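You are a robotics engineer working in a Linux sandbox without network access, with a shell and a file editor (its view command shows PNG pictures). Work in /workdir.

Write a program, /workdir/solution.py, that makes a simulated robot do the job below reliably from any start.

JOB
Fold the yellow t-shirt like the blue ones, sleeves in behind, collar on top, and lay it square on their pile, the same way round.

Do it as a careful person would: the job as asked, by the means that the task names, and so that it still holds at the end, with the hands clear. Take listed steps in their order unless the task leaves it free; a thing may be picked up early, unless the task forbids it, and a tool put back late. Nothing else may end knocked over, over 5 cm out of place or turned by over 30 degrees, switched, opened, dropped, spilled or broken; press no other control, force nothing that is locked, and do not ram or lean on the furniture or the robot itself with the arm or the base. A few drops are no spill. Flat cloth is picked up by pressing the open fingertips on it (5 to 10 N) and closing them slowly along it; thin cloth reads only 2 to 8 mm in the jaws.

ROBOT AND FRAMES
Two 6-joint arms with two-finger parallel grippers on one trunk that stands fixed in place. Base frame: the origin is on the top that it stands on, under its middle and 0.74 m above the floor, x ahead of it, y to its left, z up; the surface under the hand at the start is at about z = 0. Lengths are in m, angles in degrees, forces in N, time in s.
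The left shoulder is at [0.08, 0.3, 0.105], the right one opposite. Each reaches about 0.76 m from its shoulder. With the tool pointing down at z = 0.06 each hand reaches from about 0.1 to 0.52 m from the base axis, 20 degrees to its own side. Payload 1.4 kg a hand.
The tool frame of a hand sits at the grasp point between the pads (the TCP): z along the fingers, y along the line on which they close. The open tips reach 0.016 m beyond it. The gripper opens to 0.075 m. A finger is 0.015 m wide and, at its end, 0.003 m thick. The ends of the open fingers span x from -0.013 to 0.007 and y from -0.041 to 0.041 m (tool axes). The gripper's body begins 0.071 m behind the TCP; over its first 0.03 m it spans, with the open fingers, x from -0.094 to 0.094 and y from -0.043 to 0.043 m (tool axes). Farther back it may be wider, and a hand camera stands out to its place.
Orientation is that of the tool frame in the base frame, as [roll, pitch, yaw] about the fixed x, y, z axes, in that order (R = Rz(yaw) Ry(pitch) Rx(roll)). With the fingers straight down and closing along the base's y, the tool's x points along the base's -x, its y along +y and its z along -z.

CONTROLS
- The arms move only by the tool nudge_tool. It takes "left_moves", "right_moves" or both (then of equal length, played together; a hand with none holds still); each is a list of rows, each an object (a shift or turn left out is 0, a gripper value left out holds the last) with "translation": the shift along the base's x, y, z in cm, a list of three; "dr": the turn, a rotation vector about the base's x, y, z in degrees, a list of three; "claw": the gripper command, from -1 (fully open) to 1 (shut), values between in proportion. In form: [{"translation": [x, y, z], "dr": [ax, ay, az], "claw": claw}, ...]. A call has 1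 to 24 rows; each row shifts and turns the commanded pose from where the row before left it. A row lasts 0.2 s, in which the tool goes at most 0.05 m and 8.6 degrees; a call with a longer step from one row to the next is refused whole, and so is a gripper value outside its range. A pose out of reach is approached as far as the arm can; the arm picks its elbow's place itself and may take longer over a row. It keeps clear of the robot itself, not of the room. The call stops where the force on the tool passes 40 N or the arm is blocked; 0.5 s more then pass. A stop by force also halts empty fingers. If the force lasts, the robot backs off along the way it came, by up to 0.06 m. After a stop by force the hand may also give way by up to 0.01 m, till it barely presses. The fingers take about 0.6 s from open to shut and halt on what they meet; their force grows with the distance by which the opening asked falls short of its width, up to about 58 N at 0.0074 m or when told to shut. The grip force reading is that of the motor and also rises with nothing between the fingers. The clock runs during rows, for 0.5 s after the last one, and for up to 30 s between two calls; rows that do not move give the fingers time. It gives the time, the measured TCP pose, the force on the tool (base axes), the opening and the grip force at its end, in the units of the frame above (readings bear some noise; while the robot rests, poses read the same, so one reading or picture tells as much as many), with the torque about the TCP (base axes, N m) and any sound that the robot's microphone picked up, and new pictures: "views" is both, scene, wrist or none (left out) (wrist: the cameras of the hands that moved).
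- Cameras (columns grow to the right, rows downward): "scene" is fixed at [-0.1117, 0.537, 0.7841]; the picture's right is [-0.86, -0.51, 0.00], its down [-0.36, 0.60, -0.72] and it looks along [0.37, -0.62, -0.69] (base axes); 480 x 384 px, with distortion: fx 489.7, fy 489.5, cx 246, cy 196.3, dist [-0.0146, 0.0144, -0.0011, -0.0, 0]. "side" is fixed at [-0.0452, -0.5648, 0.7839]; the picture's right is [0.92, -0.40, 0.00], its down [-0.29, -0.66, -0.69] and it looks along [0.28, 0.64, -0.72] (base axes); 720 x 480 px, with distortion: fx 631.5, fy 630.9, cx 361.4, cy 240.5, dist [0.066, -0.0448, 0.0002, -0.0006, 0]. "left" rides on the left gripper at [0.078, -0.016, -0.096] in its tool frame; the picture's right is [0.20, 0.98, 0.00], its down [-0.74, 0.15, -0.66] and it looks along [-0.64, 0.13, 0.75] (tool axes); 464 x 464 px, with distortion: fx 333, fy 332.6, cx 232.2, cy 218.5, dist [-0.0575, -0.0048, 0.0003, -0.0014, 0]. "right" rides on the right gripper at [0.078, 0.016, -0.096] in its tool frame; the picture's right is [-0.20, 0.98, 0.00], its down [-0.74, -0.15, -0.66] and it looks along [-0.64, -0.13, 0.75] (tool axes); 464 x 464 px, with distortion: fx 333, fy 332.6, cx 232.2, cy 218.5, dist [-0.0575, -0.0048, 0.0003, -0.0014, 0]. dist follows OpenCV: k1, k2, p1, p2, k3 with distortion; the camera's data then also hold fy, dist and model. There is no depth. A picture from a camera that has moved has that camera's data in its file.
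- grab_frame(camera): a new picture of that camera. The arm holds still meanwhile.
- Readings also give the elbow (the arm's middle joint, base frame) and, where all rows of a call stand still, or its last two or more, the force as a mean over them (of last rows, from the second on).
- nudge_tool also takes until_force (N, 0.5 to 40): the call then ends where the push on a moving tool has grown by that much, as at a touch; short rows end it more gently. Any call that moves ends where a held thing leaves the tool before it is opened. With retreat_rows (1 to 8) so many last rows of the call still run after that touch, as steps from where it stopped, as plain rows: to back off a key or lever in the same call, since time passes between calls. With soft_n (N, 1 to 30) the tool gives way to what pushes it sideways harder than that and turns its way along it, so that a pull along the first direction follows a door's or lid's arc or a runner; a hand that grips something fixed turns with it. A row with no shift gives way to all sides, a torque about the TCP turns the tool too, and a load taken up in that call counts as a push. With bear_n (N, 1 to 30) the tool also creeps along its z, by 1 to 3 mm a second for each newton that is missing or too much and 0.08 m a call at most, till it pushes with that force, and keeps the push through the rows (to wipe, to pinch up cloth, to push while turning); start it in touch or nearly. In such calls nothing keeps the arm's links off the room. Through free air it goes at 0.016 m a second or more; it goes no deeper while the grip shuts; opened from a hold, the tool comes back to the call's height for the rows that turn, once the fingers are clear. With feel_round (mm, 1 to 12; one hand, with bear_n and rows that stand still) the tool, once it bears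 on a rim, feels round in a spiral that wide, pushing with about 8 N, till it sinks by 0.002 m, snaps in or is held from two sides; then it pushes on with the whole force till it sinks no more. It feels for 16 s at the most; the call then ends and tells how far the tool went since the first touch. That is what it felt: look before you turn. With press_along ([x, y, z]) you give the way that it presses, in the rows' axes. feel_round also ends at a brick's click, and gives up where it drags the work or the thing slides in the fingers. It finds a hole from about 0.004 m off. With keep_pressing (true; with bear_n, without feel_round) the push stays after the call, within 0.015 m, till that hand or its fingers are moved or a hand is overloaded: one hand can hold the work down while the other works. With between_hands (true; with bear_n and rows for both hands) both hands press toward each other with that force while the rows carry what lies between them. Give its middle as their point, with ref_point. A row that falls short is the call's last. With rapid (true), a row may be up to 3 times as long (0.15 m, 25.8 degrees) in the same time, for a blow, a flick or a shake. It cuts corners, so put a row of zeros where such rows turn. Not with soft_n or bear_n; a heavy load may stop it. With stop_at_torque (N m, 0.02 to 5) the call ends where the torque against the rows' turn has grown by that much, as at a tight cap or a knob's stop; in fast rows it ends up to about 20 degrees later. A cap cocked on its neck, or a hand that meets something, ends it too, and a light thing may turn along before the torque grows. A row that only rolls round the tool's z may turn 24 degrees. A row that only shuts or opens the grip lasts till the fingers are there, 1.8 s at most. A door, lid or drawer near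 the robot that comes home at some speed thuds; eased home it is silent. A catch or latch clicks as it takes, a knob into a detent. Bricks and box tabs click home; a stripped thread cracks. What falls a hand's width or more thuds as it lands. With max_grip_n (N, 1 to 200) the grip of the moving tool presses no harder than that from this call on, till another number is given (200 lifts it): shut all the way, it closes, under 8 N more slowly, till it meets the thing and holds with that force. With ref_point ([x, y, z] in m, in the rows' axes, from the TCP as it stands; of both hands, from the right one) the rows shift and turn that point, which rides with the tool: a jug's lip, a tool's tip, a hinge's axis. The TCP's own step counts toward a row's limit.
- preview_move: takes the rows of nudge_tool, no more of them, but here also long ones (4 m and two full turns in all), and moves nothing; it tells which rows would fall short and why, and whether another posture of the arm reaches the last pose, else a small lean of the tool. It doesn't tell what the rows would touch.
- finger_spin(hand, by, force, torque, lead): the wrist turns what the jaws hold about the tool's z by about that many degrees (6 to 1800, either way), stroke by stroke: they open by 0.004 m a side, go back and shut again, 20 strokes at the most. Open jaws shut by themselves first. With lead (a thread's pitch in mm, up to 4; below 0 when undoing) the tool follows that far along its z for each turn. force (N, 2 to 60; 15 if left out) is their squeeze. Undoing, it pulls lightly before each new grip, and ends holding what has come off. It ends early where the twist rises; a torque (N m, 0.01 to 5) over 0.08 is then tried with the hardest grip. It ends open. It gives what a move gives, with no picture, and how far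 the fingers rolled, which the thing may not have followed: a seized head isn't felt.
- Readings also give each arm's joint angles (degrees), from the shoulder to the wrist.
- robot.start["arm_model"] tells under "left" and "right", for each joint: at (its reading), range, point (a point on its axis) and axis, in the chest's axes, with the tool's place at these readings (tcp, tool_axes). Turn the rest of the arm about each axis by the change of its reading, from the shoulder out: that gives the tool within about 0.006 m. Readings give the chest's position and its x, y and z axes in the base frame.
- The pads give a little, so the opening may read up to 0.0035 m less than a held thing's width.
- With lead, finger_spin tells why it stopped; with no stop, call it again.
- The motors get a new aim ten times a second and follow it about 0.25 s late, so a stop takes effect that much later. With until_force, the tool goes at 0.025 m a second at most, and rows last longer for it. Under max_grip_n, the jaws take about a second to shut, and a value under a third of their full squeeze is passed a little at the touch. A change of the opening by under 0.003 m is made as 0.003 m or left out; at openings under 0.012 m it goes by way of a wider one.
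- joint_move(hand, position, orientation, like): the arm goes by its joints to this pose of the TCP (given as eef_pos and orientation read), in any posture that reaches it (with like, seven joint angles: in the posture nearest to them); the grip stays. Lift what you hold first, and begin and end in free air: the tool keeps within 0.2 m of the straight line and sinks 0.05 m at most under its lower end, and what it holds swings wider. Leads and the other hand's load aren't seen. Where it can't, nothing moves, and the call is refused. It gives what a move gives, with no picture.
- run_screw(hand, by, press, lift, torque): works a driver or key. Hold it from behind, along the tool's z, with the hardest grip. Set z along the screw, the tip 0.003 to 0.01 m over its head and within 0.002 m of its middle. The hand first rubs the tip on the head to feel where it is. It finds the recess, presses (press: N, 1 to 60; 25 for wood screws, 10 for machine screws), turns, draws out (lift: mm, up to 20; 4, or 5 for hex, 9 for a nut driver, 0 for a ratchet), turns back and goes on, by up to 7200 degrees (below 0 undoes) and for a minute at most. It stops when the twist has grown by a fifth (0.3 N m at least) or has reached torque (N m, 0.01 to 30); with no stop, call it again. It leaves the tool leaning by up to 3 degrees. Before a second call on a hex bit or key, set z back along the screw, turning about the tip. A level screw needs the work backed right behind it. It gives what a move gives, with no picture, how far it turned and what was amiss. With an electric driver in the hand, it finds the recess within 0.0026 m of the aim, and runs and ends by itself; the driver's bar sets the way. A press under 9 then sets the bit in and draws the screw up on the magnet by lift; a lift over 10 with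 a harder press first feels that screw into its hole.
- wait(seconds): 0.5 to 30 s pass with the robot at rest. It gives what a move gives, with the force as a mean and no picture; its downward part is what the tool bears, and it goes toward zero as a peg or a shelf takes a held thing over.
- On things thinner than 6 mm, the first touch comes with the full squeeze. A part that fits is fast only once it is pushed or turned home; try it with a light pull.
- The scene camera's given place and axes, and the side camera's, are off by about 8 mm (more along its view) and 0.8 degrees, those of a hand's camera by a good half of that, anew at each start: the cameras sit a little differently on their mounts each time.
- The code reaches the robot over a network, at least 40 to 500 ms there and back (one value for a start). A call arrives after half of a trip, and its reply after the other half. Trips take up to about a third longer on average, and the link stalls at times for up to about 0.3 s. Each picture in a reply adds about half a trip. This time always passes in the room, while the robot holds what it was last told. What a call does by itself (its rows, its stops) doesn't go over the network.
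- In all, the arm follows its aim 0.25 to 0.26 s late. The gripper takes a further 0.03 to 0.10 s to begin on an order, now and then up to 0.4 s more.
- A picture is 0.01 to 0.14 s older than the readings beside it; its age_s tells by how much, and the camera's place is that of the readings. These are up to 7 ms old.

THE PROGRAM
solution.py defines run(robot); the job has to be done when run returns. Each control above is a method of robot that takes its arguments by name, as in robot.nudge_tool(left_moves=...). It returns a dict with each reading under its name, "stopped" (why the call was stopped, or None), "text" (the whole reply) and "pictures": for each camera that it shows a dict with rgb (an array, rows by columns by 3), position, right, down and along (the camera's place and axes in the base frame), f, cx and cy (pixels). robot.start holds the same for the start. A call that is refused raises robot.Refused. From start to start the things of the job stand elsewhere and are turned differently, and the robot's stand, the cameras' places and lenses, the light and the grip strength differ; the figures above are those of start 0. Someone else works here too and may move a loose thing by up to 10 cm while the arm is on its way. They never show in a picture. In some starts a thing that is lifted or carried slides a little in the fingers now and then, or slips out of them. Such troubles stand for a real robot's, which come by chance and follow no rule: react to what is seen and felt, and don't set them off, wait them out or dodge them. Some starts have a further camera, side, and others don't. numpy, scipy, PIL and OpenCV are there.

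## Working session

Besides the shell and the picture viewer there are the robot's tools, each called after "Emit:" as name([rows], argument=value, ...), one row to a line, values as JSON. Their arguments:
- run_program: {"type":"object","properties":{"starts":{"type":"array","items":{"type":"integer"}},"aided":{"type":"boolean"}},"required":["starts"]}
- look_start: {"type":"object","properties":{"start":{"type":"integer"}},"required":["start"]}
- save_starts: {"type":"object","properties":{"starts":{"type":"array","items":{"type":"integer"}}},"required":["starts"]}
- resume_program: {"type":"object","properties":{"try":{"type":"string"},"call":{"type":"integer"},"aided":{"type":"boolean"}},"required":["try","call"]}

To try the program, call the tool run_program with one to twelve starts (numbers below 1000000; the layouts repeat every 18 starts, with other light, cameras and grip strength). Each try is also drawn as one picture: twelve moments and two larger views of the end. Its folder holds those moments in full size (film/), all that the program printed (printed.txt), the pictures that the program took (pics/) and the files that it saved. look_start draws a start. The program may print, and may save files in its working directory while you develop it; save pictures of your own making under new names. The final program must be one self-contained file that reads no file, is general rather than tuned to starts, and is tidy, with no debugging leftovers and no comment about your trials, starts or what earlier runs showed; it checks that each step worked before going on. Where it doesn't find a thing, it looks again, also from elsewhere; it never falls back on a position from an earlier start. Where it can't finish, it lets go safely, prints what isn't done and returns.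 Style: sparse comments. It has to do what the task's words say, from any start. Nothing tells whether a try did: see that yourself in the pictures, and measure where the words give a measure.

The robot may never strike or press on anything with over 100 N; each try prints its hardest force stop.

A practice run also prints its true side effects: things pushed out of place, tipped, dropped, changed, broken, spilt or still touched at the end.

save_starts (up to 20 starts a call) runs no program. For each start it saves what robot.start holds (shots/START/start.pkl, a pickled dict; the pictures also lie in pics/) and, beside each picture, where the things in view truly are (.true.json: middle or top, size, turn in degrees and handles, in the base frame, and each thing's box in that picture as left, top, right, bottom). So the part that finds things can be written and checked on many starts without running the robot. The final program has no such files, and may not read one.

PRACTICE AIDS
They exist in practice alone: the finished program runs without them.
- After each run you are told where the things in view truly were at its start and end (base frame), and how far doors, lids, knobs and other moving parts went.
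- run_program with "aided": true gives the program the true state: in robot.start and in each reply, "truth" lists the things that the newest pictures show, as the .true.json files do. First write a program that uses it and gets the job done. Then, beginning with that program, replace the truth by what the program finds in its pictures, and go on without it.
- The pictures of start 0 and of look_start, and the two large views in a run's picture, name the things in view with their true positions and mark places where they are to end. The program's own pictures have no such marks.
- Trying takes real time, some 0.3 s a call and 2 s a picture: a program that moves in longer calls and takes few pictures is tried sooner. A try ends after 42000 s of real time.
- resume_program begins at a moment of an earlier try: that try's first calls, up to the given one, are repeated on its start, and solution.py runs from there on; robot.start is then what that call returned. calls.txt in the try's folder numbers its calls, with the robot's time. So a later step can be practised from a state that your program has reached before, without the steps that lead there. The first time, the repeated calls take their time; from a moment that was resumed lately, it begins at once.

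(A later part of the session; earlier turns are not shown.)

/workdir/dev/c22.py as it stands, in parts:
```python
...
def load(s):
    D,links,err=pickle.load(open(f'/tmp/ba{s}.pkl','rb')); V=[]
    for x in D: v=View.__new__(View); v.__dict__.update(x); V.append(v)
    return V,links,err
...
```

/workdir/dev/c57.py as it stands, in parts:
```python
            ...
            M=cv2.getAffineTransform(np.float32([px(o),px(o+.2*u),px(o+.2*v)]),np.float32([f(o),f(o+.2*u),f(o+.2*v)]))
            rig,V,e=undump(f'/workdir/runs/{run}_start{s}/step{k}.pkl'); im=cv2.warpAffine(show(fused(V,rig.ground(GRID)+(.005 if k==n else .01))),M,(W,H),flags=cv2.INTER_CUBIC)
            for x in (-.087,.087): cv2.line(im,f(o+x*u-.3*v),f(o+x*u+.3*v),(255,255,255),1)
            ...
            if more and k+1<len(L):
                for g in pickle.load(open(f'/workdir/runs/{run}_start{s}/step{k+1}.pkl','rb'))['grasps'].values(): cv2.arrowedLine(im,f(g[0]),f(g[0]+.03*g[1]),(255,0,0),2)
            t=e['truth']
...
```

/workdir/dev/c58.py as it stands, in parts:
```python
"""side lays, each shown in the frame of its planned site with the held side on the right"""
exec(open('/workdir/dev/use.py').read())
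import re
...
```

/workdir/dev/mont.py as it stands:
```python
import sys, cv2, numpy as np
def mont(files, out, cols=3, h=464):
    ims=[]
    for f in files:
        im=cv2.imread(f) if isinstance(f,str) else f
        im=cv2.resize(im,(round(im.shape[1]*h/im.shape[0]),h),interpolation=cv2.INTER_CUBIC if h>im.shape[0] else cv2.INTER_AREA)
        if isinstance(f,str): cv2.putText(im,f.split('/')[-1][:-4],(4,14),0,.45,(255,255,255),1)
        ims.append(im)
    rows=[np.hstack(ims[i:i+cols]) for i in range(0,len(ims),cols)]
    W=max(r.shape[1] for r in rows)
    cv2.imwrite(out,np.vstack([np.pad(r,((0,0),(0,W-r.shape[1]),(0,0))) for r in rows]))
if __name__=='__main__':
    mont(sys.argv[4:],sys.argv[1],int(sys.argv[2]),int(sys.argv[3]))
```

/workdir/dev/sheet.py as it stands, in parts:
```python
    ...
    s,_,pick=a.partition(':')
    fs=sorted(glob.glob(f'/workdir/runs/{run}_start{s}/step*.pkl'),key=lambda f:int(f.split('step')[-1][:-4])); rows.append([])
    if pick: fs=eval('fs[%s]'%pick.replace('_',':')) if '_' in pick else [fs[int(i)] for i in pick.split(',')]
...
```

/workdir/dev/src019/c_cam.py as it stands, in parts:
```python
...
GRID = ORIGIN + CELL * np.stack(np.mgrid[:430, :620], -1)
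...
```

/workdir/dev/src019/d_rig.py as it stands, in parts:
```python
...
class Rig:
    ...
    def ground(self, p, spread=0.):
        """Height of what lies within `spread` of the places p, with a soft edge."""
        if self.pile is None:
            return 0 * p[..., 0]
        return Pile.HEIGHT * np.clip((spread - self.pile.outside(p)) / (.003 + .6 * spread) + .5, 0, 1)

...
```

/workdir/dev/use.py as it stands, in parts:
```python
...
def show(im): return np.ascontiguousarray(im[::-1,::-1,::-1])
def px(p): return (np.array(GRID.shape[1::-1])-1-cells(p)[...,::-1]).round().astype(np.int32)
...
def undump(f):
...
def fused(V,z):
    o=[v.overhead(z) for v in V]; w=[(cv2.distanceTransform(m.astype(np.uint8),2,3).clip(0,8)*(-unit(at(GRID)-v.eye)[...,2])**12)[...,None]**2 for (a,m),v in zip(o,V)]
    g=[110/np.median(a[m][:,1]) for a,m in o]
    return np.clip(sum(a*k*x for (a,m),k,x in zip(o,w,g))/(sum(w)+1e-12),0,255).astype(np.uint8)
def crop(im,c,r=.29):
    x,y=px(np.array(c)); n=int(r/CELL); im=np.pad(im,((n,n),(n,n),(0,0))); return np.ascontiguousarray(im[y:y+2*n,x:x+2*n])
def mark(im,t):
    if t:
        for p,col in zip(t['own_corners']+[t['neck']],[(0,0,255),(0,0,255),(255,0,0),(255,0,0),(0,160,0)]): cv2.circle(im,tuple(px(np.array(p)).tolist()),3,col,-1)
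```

View /workdir/v/a.png

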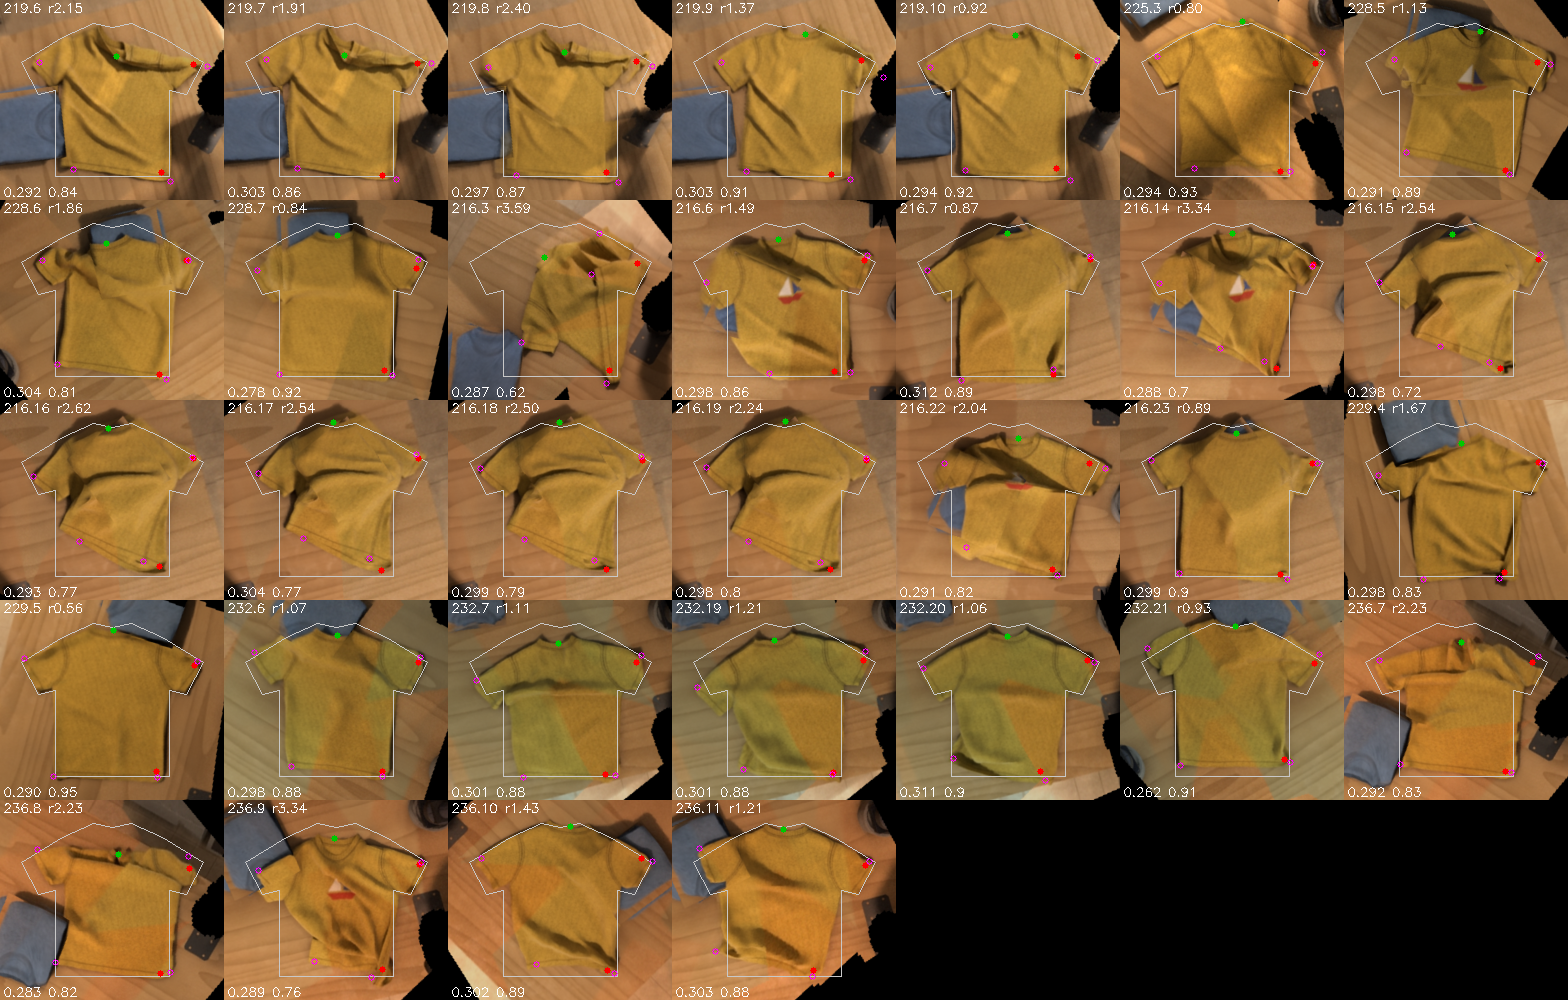

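```bash
cd /workdir; export OMP_NUM_THREADS=1 OPENBLAS_NUM_THREADS=1; cat > dev/c59.py <<'E'
"""states with the grasps that followed"""
exec(open('/workdir/dev/use.py').read())
run=sys.argv[1]; H=int(sys.argv[2]); ims=[]; R=float(os.environ.get('R',.26))
for a in sys.argv[3:]:
    s,_,pick=a.partition(':'); n=len(glob.glob(f'/workdir/runs/{run}_start{s}/step*.pkl'))
    for k in (eval('range(n)[%s]'%pick.replace('_',':')) if '_' in pick else map(int,pick.split(','))):
        rig,V,d=undump(f'/workdir/runs/{run}_start{s}/step{k}.pkl'); t=d['truth']; im=show(fused(V,rig.ground(GRID)+.008)); mark(im,t)
        if k+1<n:
            for h,g in (pickle.load(open(f'/workdir/runs/{run}_start{s}/step{k+1}.pkl','rb'))['grasps'] or {}).items(): cv2.arrowedLine(im,tuple(px(g[0]-.03*g[1]).tolist()),tuple(px(g[0]).tolist()),(255,255,255) if h=='left' else (255,255,0),2,tipLength=.4)
        im=cv2.resize(crop(im,d['centre'],R),(H,H),interpolation=cv2.INTER_AREA if H<R*1000 else cv2.INTER_CUBIC); cv2.putText(im,'%s.%d'%(s,k),(3,12),0,.42,(255,255,255),1); ims.append(im)
mont(ims,'/workdir/v/a.png',int(os.environ.get('C',8)),H)
E
python3 dev/c59.py 019 195 219:18_32 245:0_10 240:17_27 228:1_5 236:3_5; grep -A7 "^HALVING" runs/019_start232/log.txt | cut -c1-230 | head -24;  grep -A6 "^CARRY" runs/019_start228/log.txt | cut -c1-230 | head -14
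```

```text
HALVING collar 0.2 cost 22
plan {'left': (array([ 0.352, -0.   ]), -80.0), 'right': (array([ 0.228, -0.022]), -80.0)} cost 222 faults [0.04 0.01 0.04 0.09 0.59 0.17 0.32] at 31 OK
plan {'left': (array([0.351, 0.006]), -80.0), 'right': (array([ 0.226, -0.015]), -80.0)} cost 98 faults [0.04 0.02 0.03 0.08 0.59 0.24 0.25] at 26 OK
FOLD SIDE -1 [array([-0.119,  0.018]), array([-0.205,  0.307])]
plan {'left': (array([ 0.096, -0.096]), -9.0), 'right': (array([ 0.23 , -0.366]), 35.0)} cost 6 faults [0.01 0.01 0.   0.   0.39 0.22 0.03] at 17 OK
  3669 + 36s t=329.5 n=24 l [ 0.101 -0.1    0.117] F[ 0 -1  2] op 0.0444 0 r [ 0.238 -0.354  0.11 ] F[-1  2  0] op 0.0455 0 
  3704 +  6s t=330.9 n=2 l [ 0.102 -0.102  0.056] F[ 0 -1  1] op 0.0444 0 r [ 0.239 -0.357  0.049] F[0 1 2] op 0.0455 0 
  3710 +108s t=334.6 n=13 l [ 0.108 -0.102  0.033] F[ 0  3 -2] op 0.0032 58 r [ 0.241 -0.351  0.036] F[-1 -1 -1] op 0.0032 58 
--
HALVING collar 0.2 cost 21
plan {'left': (array([0.363, 0.005]), -80.0), 'right': (array([ 0.239, -0.018]), -80.0)} cost 224 faults [0.02 0.02 0.03 0.05 0.57 0.17 0.3 ] at 31 OK
plan {'left': (array([0.361, 0.015]), -80.0), 'right': (array([ 0.237, -0.009]), -80.0)} cost 103 faults [0.02 0.02 0.03 0.06 0.42 0.26 0.17] at 25 OK
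  4462 + 33s t=398.0 n=24 l [0.314 0.005 0.262] F[0 0 0] op 0.0451 0 r [ 0.273 -0.111  0.159] F[0 0 2] op 0.0444 0 
  4495 +  6s t=399.5 n=16 l [0.316 0.005 0.255] F[-4  2 -1] op 0.0451 0 r [ 0.271 -0.108  0.144] F[2 0 4] op 0.0444 0  left hand out of reach, approached as far as the arm can: row 2 (row 2: the arm would meet the other arm; short
MISSED
  4501 +  4s t=400.9 n=1 l [0.315 0.006 0.254] F[-2  4 -3] op 0.0749 0 r [ 0.271 -0.109  0.143] F[ 2 -1  1] op 0.0745 0 
  4504 +  2s t=401.9 n=1 l [0.317 0.005 0.253] F[-3  3 -2] op 0.0749 0 r [ 0.27  -0.11   0.135] F[3 2 2] op 0.0745 0 
--
HALVING collar 0.2 cost 21
plan {'left': (array([0.362, 0.003]), -80.0), 'right': (array([ 0.238, -0.02 ]), -80.0)} cost 231 faults [ 0.02  0.01  0.03  0.05  0.41  0.16 -0.07] at 31 OK
plan {'left': (array([0.359, 0.009]), -80.0), 'right': (array([ 0.238, -0.015]), -80.0)} cost 102 faults [ 0.01  0.02  0.03  0.04  0.5   0.25 -0.11] at 26 OK
  4550 + 36s t=430.7 n=24 l [0.311 0.004 0.262] F[-4  2 -4] op 0.0444 0 r [ 0.264 -0.102  0.16 ] F[0 0 2] op 0.0448 0 
  4587 +  6s t=432.2 n=16 l [0.312 0.003 0.254] F[-4  3 -4] op 0.0444 0 r [ 0.262 -0.1    0.143] F[1 0 3] op 0.0448 0  left hand out of reach, approached as far as the arm can: row 2 (row 2: the arm would meet the other arm; short
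MISSED
CARRY True
plan {'left': (array([ 0.221, -0.207]), 81.0), 'right': (array([ 0.367, -0.241]), 81.0)} cost 176 faults [0.02 0.03 0.04 0.02 0.46 0.2  0.48] at 36 OK
  4890 + 28s t=429.6 n=17 l [ 0.211 -0.188  0.051] F[-1  7 -1] op 0.0450 0 r [ 0.368 -0.232  0.059] F[2 0 1] op 0.0450 0  right hand out of reach, approached as far as the arm can: row 17 (row 17: the arm would meet the other arm;
MISSED
  4917 + 28s t=430.8 n=1 l [ 0.211 -0.189  0.051] F[ 0  3 -1] op 0.0750 0 r [ 0.368 -0.232  0.058] F[0 0 0] op 0.0750 0 
  4945 + 26s t=432.5 n=4 l [ 0.212 -0.188  0.122] F[ 4 -8  2] op 0.0750 0 r [ 0.368 -0.233  0.126] F[-1  0 -2] op 0.0750 0 
  4972 + 14s t=438.0 n=19 l [0.269 0.071 0.388] F[ 2 -1  2] op 0.0750 0 r [ 0.223 -0.11   0.366] F[ 0  0 -2] op 0.0750 0 
--
CARRY True
plan {'left': (array([ 0.226, -0.203]), 82.0), 'right': (array([ 0.369, -0.235]), 82.0)} cost 186 faults [0.01 0.03 0.05 0.02 0.49 0.21 0.54] at 0 OK
  5025 + 19s t=459.4 n=18 l [ 0.216 -0.187  0.059] F[-2  6 -2] op 0.0450 0 r [ 0.369 -0.226  0.051] F[ 3 -1  2] op 0.0450 0  left hand out of reach, approached as far as the arm can: row 18 (row 18: the arm would meet the other ar
MISSED
  5044 +  9s t=460.5 n=1 l [ 0.216 -0.189  0.06 ] F[0 1 0] op 0.0750 0 r [ 0.37  -0.226  0.051] F[ 0 -1  2] op 0.0750 0 
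  5053 +  9s t=462.0 n=4 l [ 0.215 -0.186  0.123] F[ 2 -6  2] op 0.0750 0 r [ 0.369 -0.229  0.127] F[-3  1 -2] op 0.0750 0 
```

View /workdir/v/a.png

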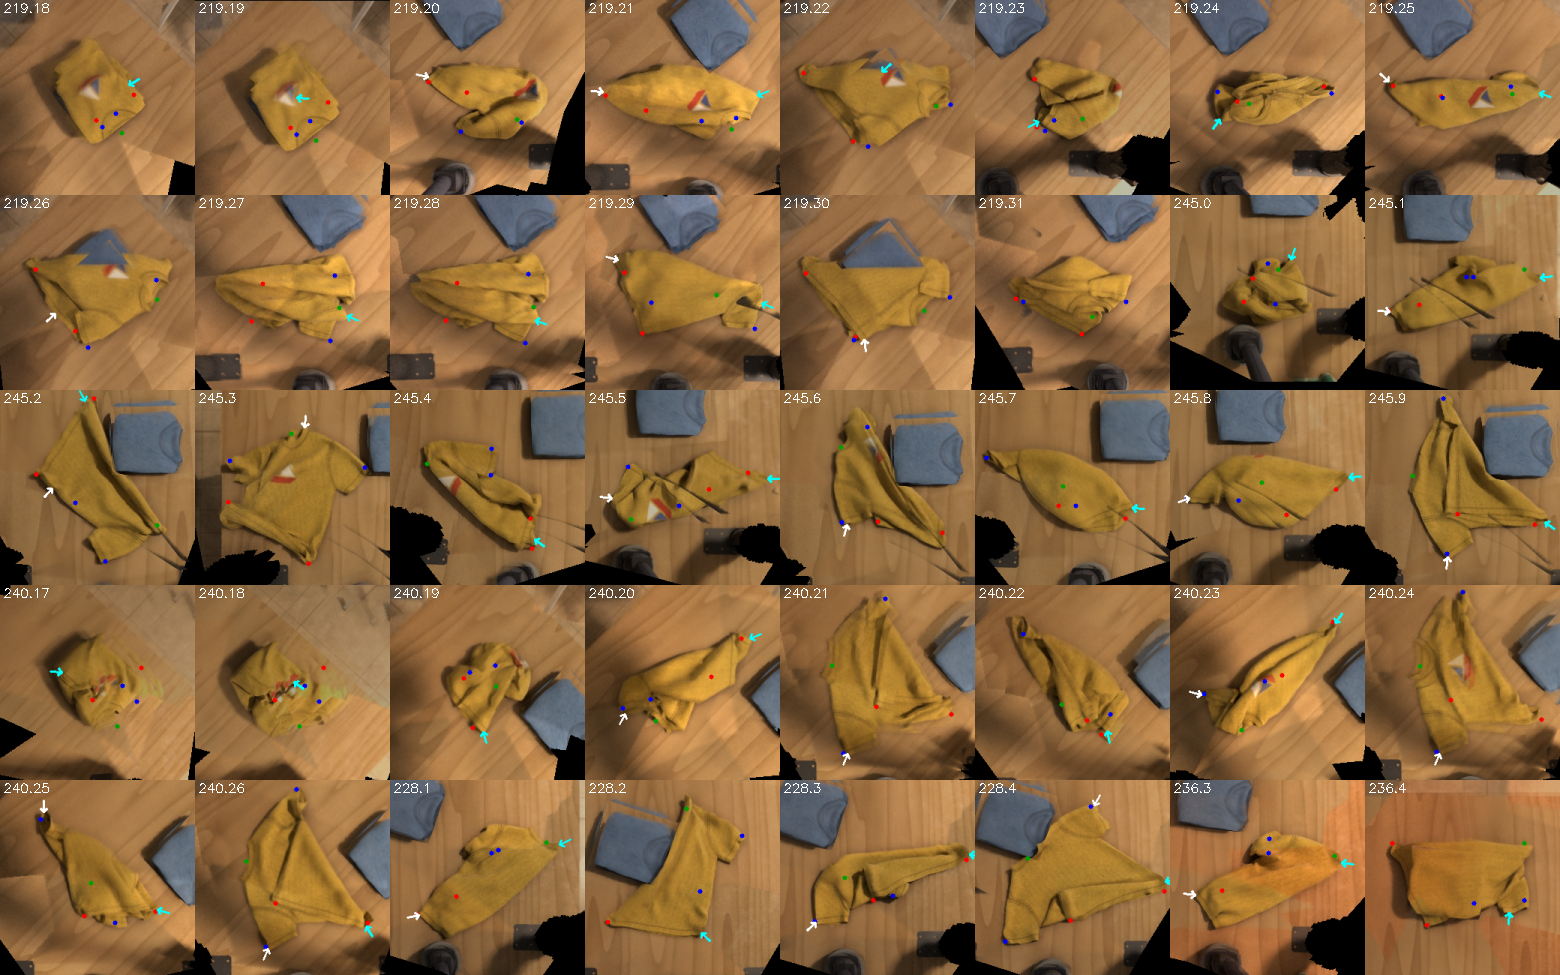

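```bash
cd /workdir; grep -n "out of reach\|LOST\|blocked\|force" runs/019_start*/log.txt | sed 's/runs.019_start//; s/log.txt//; s/F\[[^]]*\]//g; s/, approached as far as the arm can//' | cut -c1-330
```

```text
228/:165:  4890 + 28s t=429.6 n=17 l [ 0.211 -0.188  0.051]  op 0.0450 0 r [ 0.368 -0.232  0.059]  op 0.0450 0  right hand out of reach: row 17 (row 17: the arm would meet the other arm; short by 0.005 m and 1.0 degrees)
228/:181:  5025 + 19s t=459.4 n=18 l [ 0.216 -0.187  0.059]  op 0.0450 0 r [ 0.369 -0.226  0.051]  op 0.0450 0  left hand out of reach: row 18 (row 18: the arm would meet the other arm; short by 0.009 m and 3.0 degrees)
232/:143:  4495 +  6s t=399.5 n=16 l [0.316 0.005 0.255]  op 0.0451 0 r [ 0.271 -0.108  0.144]  op 0.0444 0  left hand out of reach: row 2 (row 2: the arm would meet the other arm; short by 0.007 m and 2.0 degrees) right hand out of reach, approached as far as the arm can: row 2 (row 2: the arm would meet the other arm; short by
232/:160:  4587 +  6s t=432.2 n=16 l [0.312 0.003 0.254]  op 0.0444 0 r [ 0.262 -0.1    0.143]  op 0.0448 0  left hand out of reach: row 2 (row 2: the arm would meet the other arm; short by 0.005 m and 1.0 degrees) right hand out of reach, approached as far as the arm can: row 2 (row 2: the arm would meet the other arm; short by
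232/:177:  4676 +  6s t=464.7 n=16 l [ 0.316 -0.003  0.248]  op 0.0448 0 r [ 0.264 -0.107  0.134]  op 0.0455 0  left hand out of reach: row 3 (row 3: the arm would meet the other arm; short by 0.007 m and 2.0 degrees) right hand out of reach, approached as far as the arm can: row 3 (row 3: the arm would meet the other arm; short
232/:180:  4685 +  2s t=467.1 n=2 l [ 0.317 -0.004  0.247]  op 0.0749 0 r [ 0.265 -0.107  0.131]  op 0.0749 0  left hand out of reach: row 1 (row 1: the arm would meet the other arm; short by 0.001 m and 6.0 degrees)
232/:195:  4767 +  6s t=497.5 n=16 l [ 0.328 -0.001  0.247]  op 0.0455 0 r [ 0.265 -0.104  0.123]  op 0.0455 0  left hand out of reach: row 4 (row 4: the arm would meet the other arm; short by 0.003 m and 1.0 degrees) right hand out of reach, approached as far as the arm can: row 4 (row 4: the arm would meet the other arm; short
232/:212:  4853 +  7s t=528.6 n=16 l [0.33  0.005 0.226]  op 0.0448 0 r [ 0.278 -0.13   0.122]  op 0.0451 0  left hand out of reach: row 4 (row 4: the arm would meet the other arm; short by 0.005 m and 2.0 degrees) right hand out of reach, approached as far as the arm can: row 4 (row 4: the arm would meet the other arm; short by
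232/:383:  8106 + 46s t=951.9 n=24 l [ 0.344 -0.052  0.113]  op 0.0035 52 r [0.235 0.001 0.098]  op 0.0049 54  right hand out of reach: row 6 (row 6: the arm would meet the other arm; short by 0.009 m and 1.0 degrees)
232/:384:LOST
232/:385:  8152 + 30s t=953.4 n=6 l [ 0.341 -0.059  0.112]  op 0.0035 52 r [ 0.233 -0.003  0.096]  op 0.0049 54  left hand out of reach: row 2 (row 2: the arm would meet the other arm; short by 0.01 m and 1.0 degrees)
240/:441:  9788 + 34s t=1040.4 n=20 l [0.457 0.21  0.117]  op 0.0026 39 r [0.303 0.032 0.042]  op 0.0031 41  left hand out of reach: row 8 (row 8: the arm would meet the other arm; short by 0.008 m and 0.0 degrees)
240/:442:LOST
240/:443:  9821 + 16s t=1041.3 n=22 l [0.454 0.213 0.12 ]  op 0.0026 40 r [0.304 0.034 0.046]  op 0.0031 41  left hand out of reach: row 1 (row 1: the arm would meet the other arm; short by 0.011 m and 1.0 degrees)
240/:445:  9854 +  3s t=1043.6 n=4 l [0.451 0.213 0.121]  op 0.0750 0 r [0.303 0.034 0.051]  op 0.0750 0  right hand out of reach: row 1 (row 1: the arm would meet the other arm; short by 0.008 m and 1.0 degrees)
240/:446:  9858 +  1s t=1044.4 n=4 l [0.451 0.213 0.122]  op 0.0750 0 r [0.303 0.034 0.051]  op 0.0750 0  left hand out of reach: row 1 (row 1: the arm would meet the other arm; short by 0.004 m and 1.0 degrees) right hand out of reach, approached as far as the arm can: row 1 (row 1: the arm would meet the other arm; short by 0.
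240/:447:  9859 +  4s t=1045.5 n=24 l [0.453 0.219 0.144]  op 0.0750 0 r [0.305 0.033 0.051]  op 0.0750 0  right hand out of reach: row 1 (row 1: the arm would meet the other arm; short by 0.014 m and 6.0 degrees)
240/:448:  9863 +  4s t=1046.7 n=24 l [0.451 0.216 0.163]  op 0.0750 0 r [0.306 0.031 0.056]  op 0.0750 0  right hand out of reach: row 1 (row 1: the arm would meet the other arm; short by 0.011 m and 5.0 degrees)
240/:449:  9868 +  4s t=1048.1 n=24 l [0.448 0.212 0.179]  op 0.0750 0 r [0.306 0.031 0.056]  op 0.0750 0  right hand out of reach: row 1 (row 1: the arm would meet the other arm; short by 0.016 m and 7.0 degrees)
240/:452:  9876 +  4s t=1051.6 n=20 l [0.443 0.2   0.197]  op 0.0750 0 r [0.304 0.034 0.065]  op 0.0750 0  right hand out of reach: row 2 (row 2: the arm would meet the other arm; short by 0.011 m and 4.0 degrees)
240/:453:  9880 +  4s t=1053.2 n=19 l [0.433 0.187 0.219]  op 0.0750 0 r [0.301 0.036 0.082]  op 0.0750 0  right hand out of reach: row 2 (row 2: the arm would meet the other arm; short by 0.011 m and 4.0 degrees)
240/:454:  9884 +  4s t=1054.3 n=18 l [0.428 0.181 0.228]  op 0.0750 0 r [0.299 0.036 0.086]  op 0.0750 0  right hand out of reach: row 1 (row 1: the arm would meet the other arm; short by 0.01 m and 3.0 degrees)
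242/:78:  2280 + 53s t=227.3 n=15 l [0.271 0.019 0.057]  op 0.0025 37 r [ 0.43  -0.181  0.102]  op 0.0023 39  left hand out of reach: row 6 (row 6: the arm would meet the other arm; short by 0.004 m and 3.0 degrees) right hand out of reach, approached as far as the arm can: row 6 (row 6: the arm would meet the other arm; short b
242/:79:LOST
242/:80:  2333 + 26s t=228.6 n=19 l [0.271 0.019 0.057]  op 0.0025 37 r [ 0.43  -0.18   0.102]  op 0.0023 39  left hand out of reach: row 1 (row 1: the arm would meet the other arm; short by 0.004 m and 4.0 degrees) right hand out of reach, approached as far as the arm can: row 1 (row 1: the arm would meet the other arm; short b
248/:163:  5057 + 69s t=426.4 n=24 l [0.373 0.038 0.142]  op 0.0066 29 r [0.252 0.079 0.14 ]  op 0.0062 43  right hand out of reach: row 8 (row 8: the arm would meet the other arm; short by 0.003 m and 0.0 degrees)
248/:164:LOST
248/:165:  5126 + 31s t=427.5 n=8 l [0.373 0.038 0.142]  op 0.0066 29 r [0.251 0.078 0.14 ]  op 0.0062 44  left hand out of reach: row 1 (row 1: the arm would meet the other arm; short by 0.011 m and 1.0 degrees)
248/:182:  5271 +  6s t=464.9 n=6 l [ 0.35  -0.046  0.106]  op 0.0449 0 r [0.224 0.009 0.083]  op 0.0449 0  left hand out of reach: row 5 (row 5: the arm would meet the other arm; short by 0.024 m and 3.0 degrees)
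```

```bash
cd /workdir; ls runs/019_start242 | grep -v step; head -c 900 runs/019_start242/calls.txt; echo; sed -n 55,60p runs/019_start242/calls.txt | cut -c1-400; ls runs/019_start242/pics | head -5;  cat runs/019_start242/pics/057_left.json | head -c 900; sed -n 70,82p runs/019_start242/log.txt | cut -c1-420; cat dev/c53.py | head -40; cat dev/c50.py | head -60
```

```text
calls.txt
film
film.png
log.txt
pics
printed.txt
solution.py
1 5.6 s nudge_tool
2 8.6 s nudge_tool
3 14.7 s nudge_tool
4 16.6 s nudge_tool
5 22.6 s nudge_tool
6 55.4 s nudge_tool
7 59.0 s nudge_tool
8 67.0 s nudge_tool
9 69.3 s nudge_tool
10 72.8 s nudge_tool
11 78.7 s nudge_tool
12 83.5 s nudge_tool
13 86.6 s nudge_tool
14 92.6 s nudge_tool
15 96.6 s nudge_tool
16 105.2 s nudge_tool
17 108.8 s nudge_tool
18 114.9 s nudge_tool
19 116.6 s nudge_tool
20 119.6 s nudge_tool
21 126.0 s nudge_tool
22 127.9 s nudge_tool
23 131.5 s nudge_tool
24 140.9 s nudge_tool
25 144.0 s nudge_tool
26 147.5 s nudge_tool
27 153.4 s nudge_tool
28 157.9 s nudge_tool
29 160.8 s nudge_tool
30 167.1 s nudge_tool
31 168.6 s nudge_tool
32 172.1 s nudge_tool
33 196.3 s nudge_tool
34 199.8 s nudge_tool
35 203.9 s nudge_tool
36 206.8 s nudge_tool
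37 211.8 s nudge_tool
38 215.4 s nudge_tool
39 221.5 s nudge_tool
40 225.0 s nudge_tool
41 227.3 s nudge_tool
42 228.6 s nudge_tool
43
55 283.8 s nudge_tool
56 287.8 s nudge_tool
57 293.7 s nudge_tool
58 295.5 s nudge_tool
59 298.6 s nudge_tool
60 304.7 s nudge_tool
000_left.json
000_left.png
000_right.json
000_right.png
000_scene.json
{"position": [0.1689, 0.3283, 0.2969], "right": [-0.5075, 0.8412, -0.1868], "down": [-0.1556, 0.1237, 0.98], "along": [0.8476, 0.5264, 0.0681], "f": 333.0, "cx": 232.2, "cy": 218.5, "fy": 332.6, "dist": [-0.0575, -0.0048, 0.0003, -0.0014, 0], "model": "radial", "age_s": 0.029}  2199 +  8s t=215.4 n=8 l [ 0.212 -0.012  0.358] F[-2  1 -2] op 0.0751 0 r [ 0.312 -0.118  0.348] F[-1  0 -3] op 0.0751 0 
PILE score 0.67  moved [0. 0.] turn 0
NOTE 4 views 4 hidden 0 cpu 69 (0.71, 0.031)
FOLLOW [ 0.011 -0.007] turn 0.00 misfit 0.18
FOLD SIDE -1 [array([-0.142,  0.006]), array([-0.214,  0.28 ])]
plan {'left': (array([0.298, 0.05 ]), -117.0), 'right': (array([ 0.508, -0.14 ]), -156.0)} cost 6 faults [0.   0.01 0.   0.   0.04 0.25 0.15] at 18 OK
  2209 + 14s t=221.5 n=15 l [0.291 0.044 0.049] F[ 1 -1  2] op 0.0450 0 r [ 0.491 -0.139  0.055] F[-3 -1  1] op 0.0450 0 
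  2224 + 57s t=225.0 n=12 l [0.288 0.039 0.035] F[-4  4 -2] op 0.0025 37 r [ 0.484 -0.143  0.031] F[4 1 0] op 0.0023 38 
  2280 + 53s t=227.3 n=15 l [0.271 0.019 0.057] F[-2  3 -2] op 0.0025 37 r [ 0.43  -0.181  0.102] F[4 1 1] op 0.0023 39  left hand out of reach, approached as far as the arm can: row 6 (row 6: the arm would meet the other arm; short by 0.004 m and 3.0 degrees) right hand out of reach, approached as far as the arm can: row 6 (row 6: the arm would meet the other arm; short by 0.012 m and 1.0 degrees)
LOST
  2333 + 26s t=228.6 n=19 l [0.271 0.019 0.057] F[-2  3  0] op 0.0025 37 r [ 0.43  -0.18   0.102] F[2 2 1] op 0.0023 39  left hand out of reach, approached as far as the arm can: row 1 (row 1: the arm would meet the other arm; short by 0.004 m and 4.0 degrees) right hand out of reach, approached as far as the arm can: row 1 (row 1: the arm would meet the other arm; short by 0.019 m and 1.0 degrees)
  2359 + 36s t=230.2 n=1 l [0.271 0.019 0.057] F[-2  3 -1] op 0.0749 0 r [ 0.428 -0.182  0.102] F[ 1  0 -1] op 0.0751 0 
  2394 +  4s t=231.8 n=4 l [0.271 0.02  0.124] F[ 0  0 -2] op 0.0749 0 r [ 0.425 -0.182  0.13 ] F[5 0 0] op 0.0751 0 
exec(open('/workdir/dev/c50.py').read().split("if __name__")[0])
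for kind in range(4):
    g=np.array([clearance(Q[r]) for k,Q,c,r,sh,w in S if k==kind and r<17]); print(kind,len(g),'first refused: my gap',np.percentile(g,(5,50,95,99,100)).round(3))
for a,Q in pickle.load(open('/tmp/q016.pkl','rb')):
    if Q is not None and a[0] in(180,196,215,208,193,188): print(*a[:3],a[4][0],'%.3f'%gaps_between(body('left',Q[3,:6]),body('right',Q[3,6:])).min(),end=' | ')
exec(open('/workdir/dev/use.py').read())
import re,collections
D=[x for f in glob.glob('/workdir/runs/01[78]_*/oracle.pkl') for x in pickle.load(open(f,'rb')) if x[0]<2 or '018' in f]
S=[]; C=collections.Counter()
for kind,Q,claw,text in D:
    m=re.findall(r'(left|right) hand would fall short: row (\d+)[^(]*\(row \d+: ([^;]*); short by ([\d.]+) m',text)
    if not m: C[kind,'none']+=1; S.append((kind,Q,claw,17,0,'none')); continue
    h,row,why,sh=min(m,key=lambda x:int(x[1])); row=int(row); C[kind,why,row<=8]+=1
    if row>8 and 'meet' in why: S.append((kind,Q,claw,row-8,float(sh),why))
if __name__=='__main__':
    for k in sorted(C,key=str): print(k,C[k])
    for kind in range(4):
        g=np.array([clearance(Q[r]) for k,Q,c,r,sh,w in S if k==kind and r<17]); print(kind,len(g),'first refused: my gap',np.percentile(g,(1,5,25,50,75,95,99)).round(3))
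        g=np.array([clearance(Q[16]) for k,Q,c,r,sh,w in S if k==kind and r==17]); print('   never refused',len(g),np.percentile(g,(1,5,25,50)).round(3))
    #print([ (r,sh) for k,Q,c,r,sh,w in S if r<17][:40]); print([t for k,Q,c,t in D if k==2 and 'short' in t][0])
```

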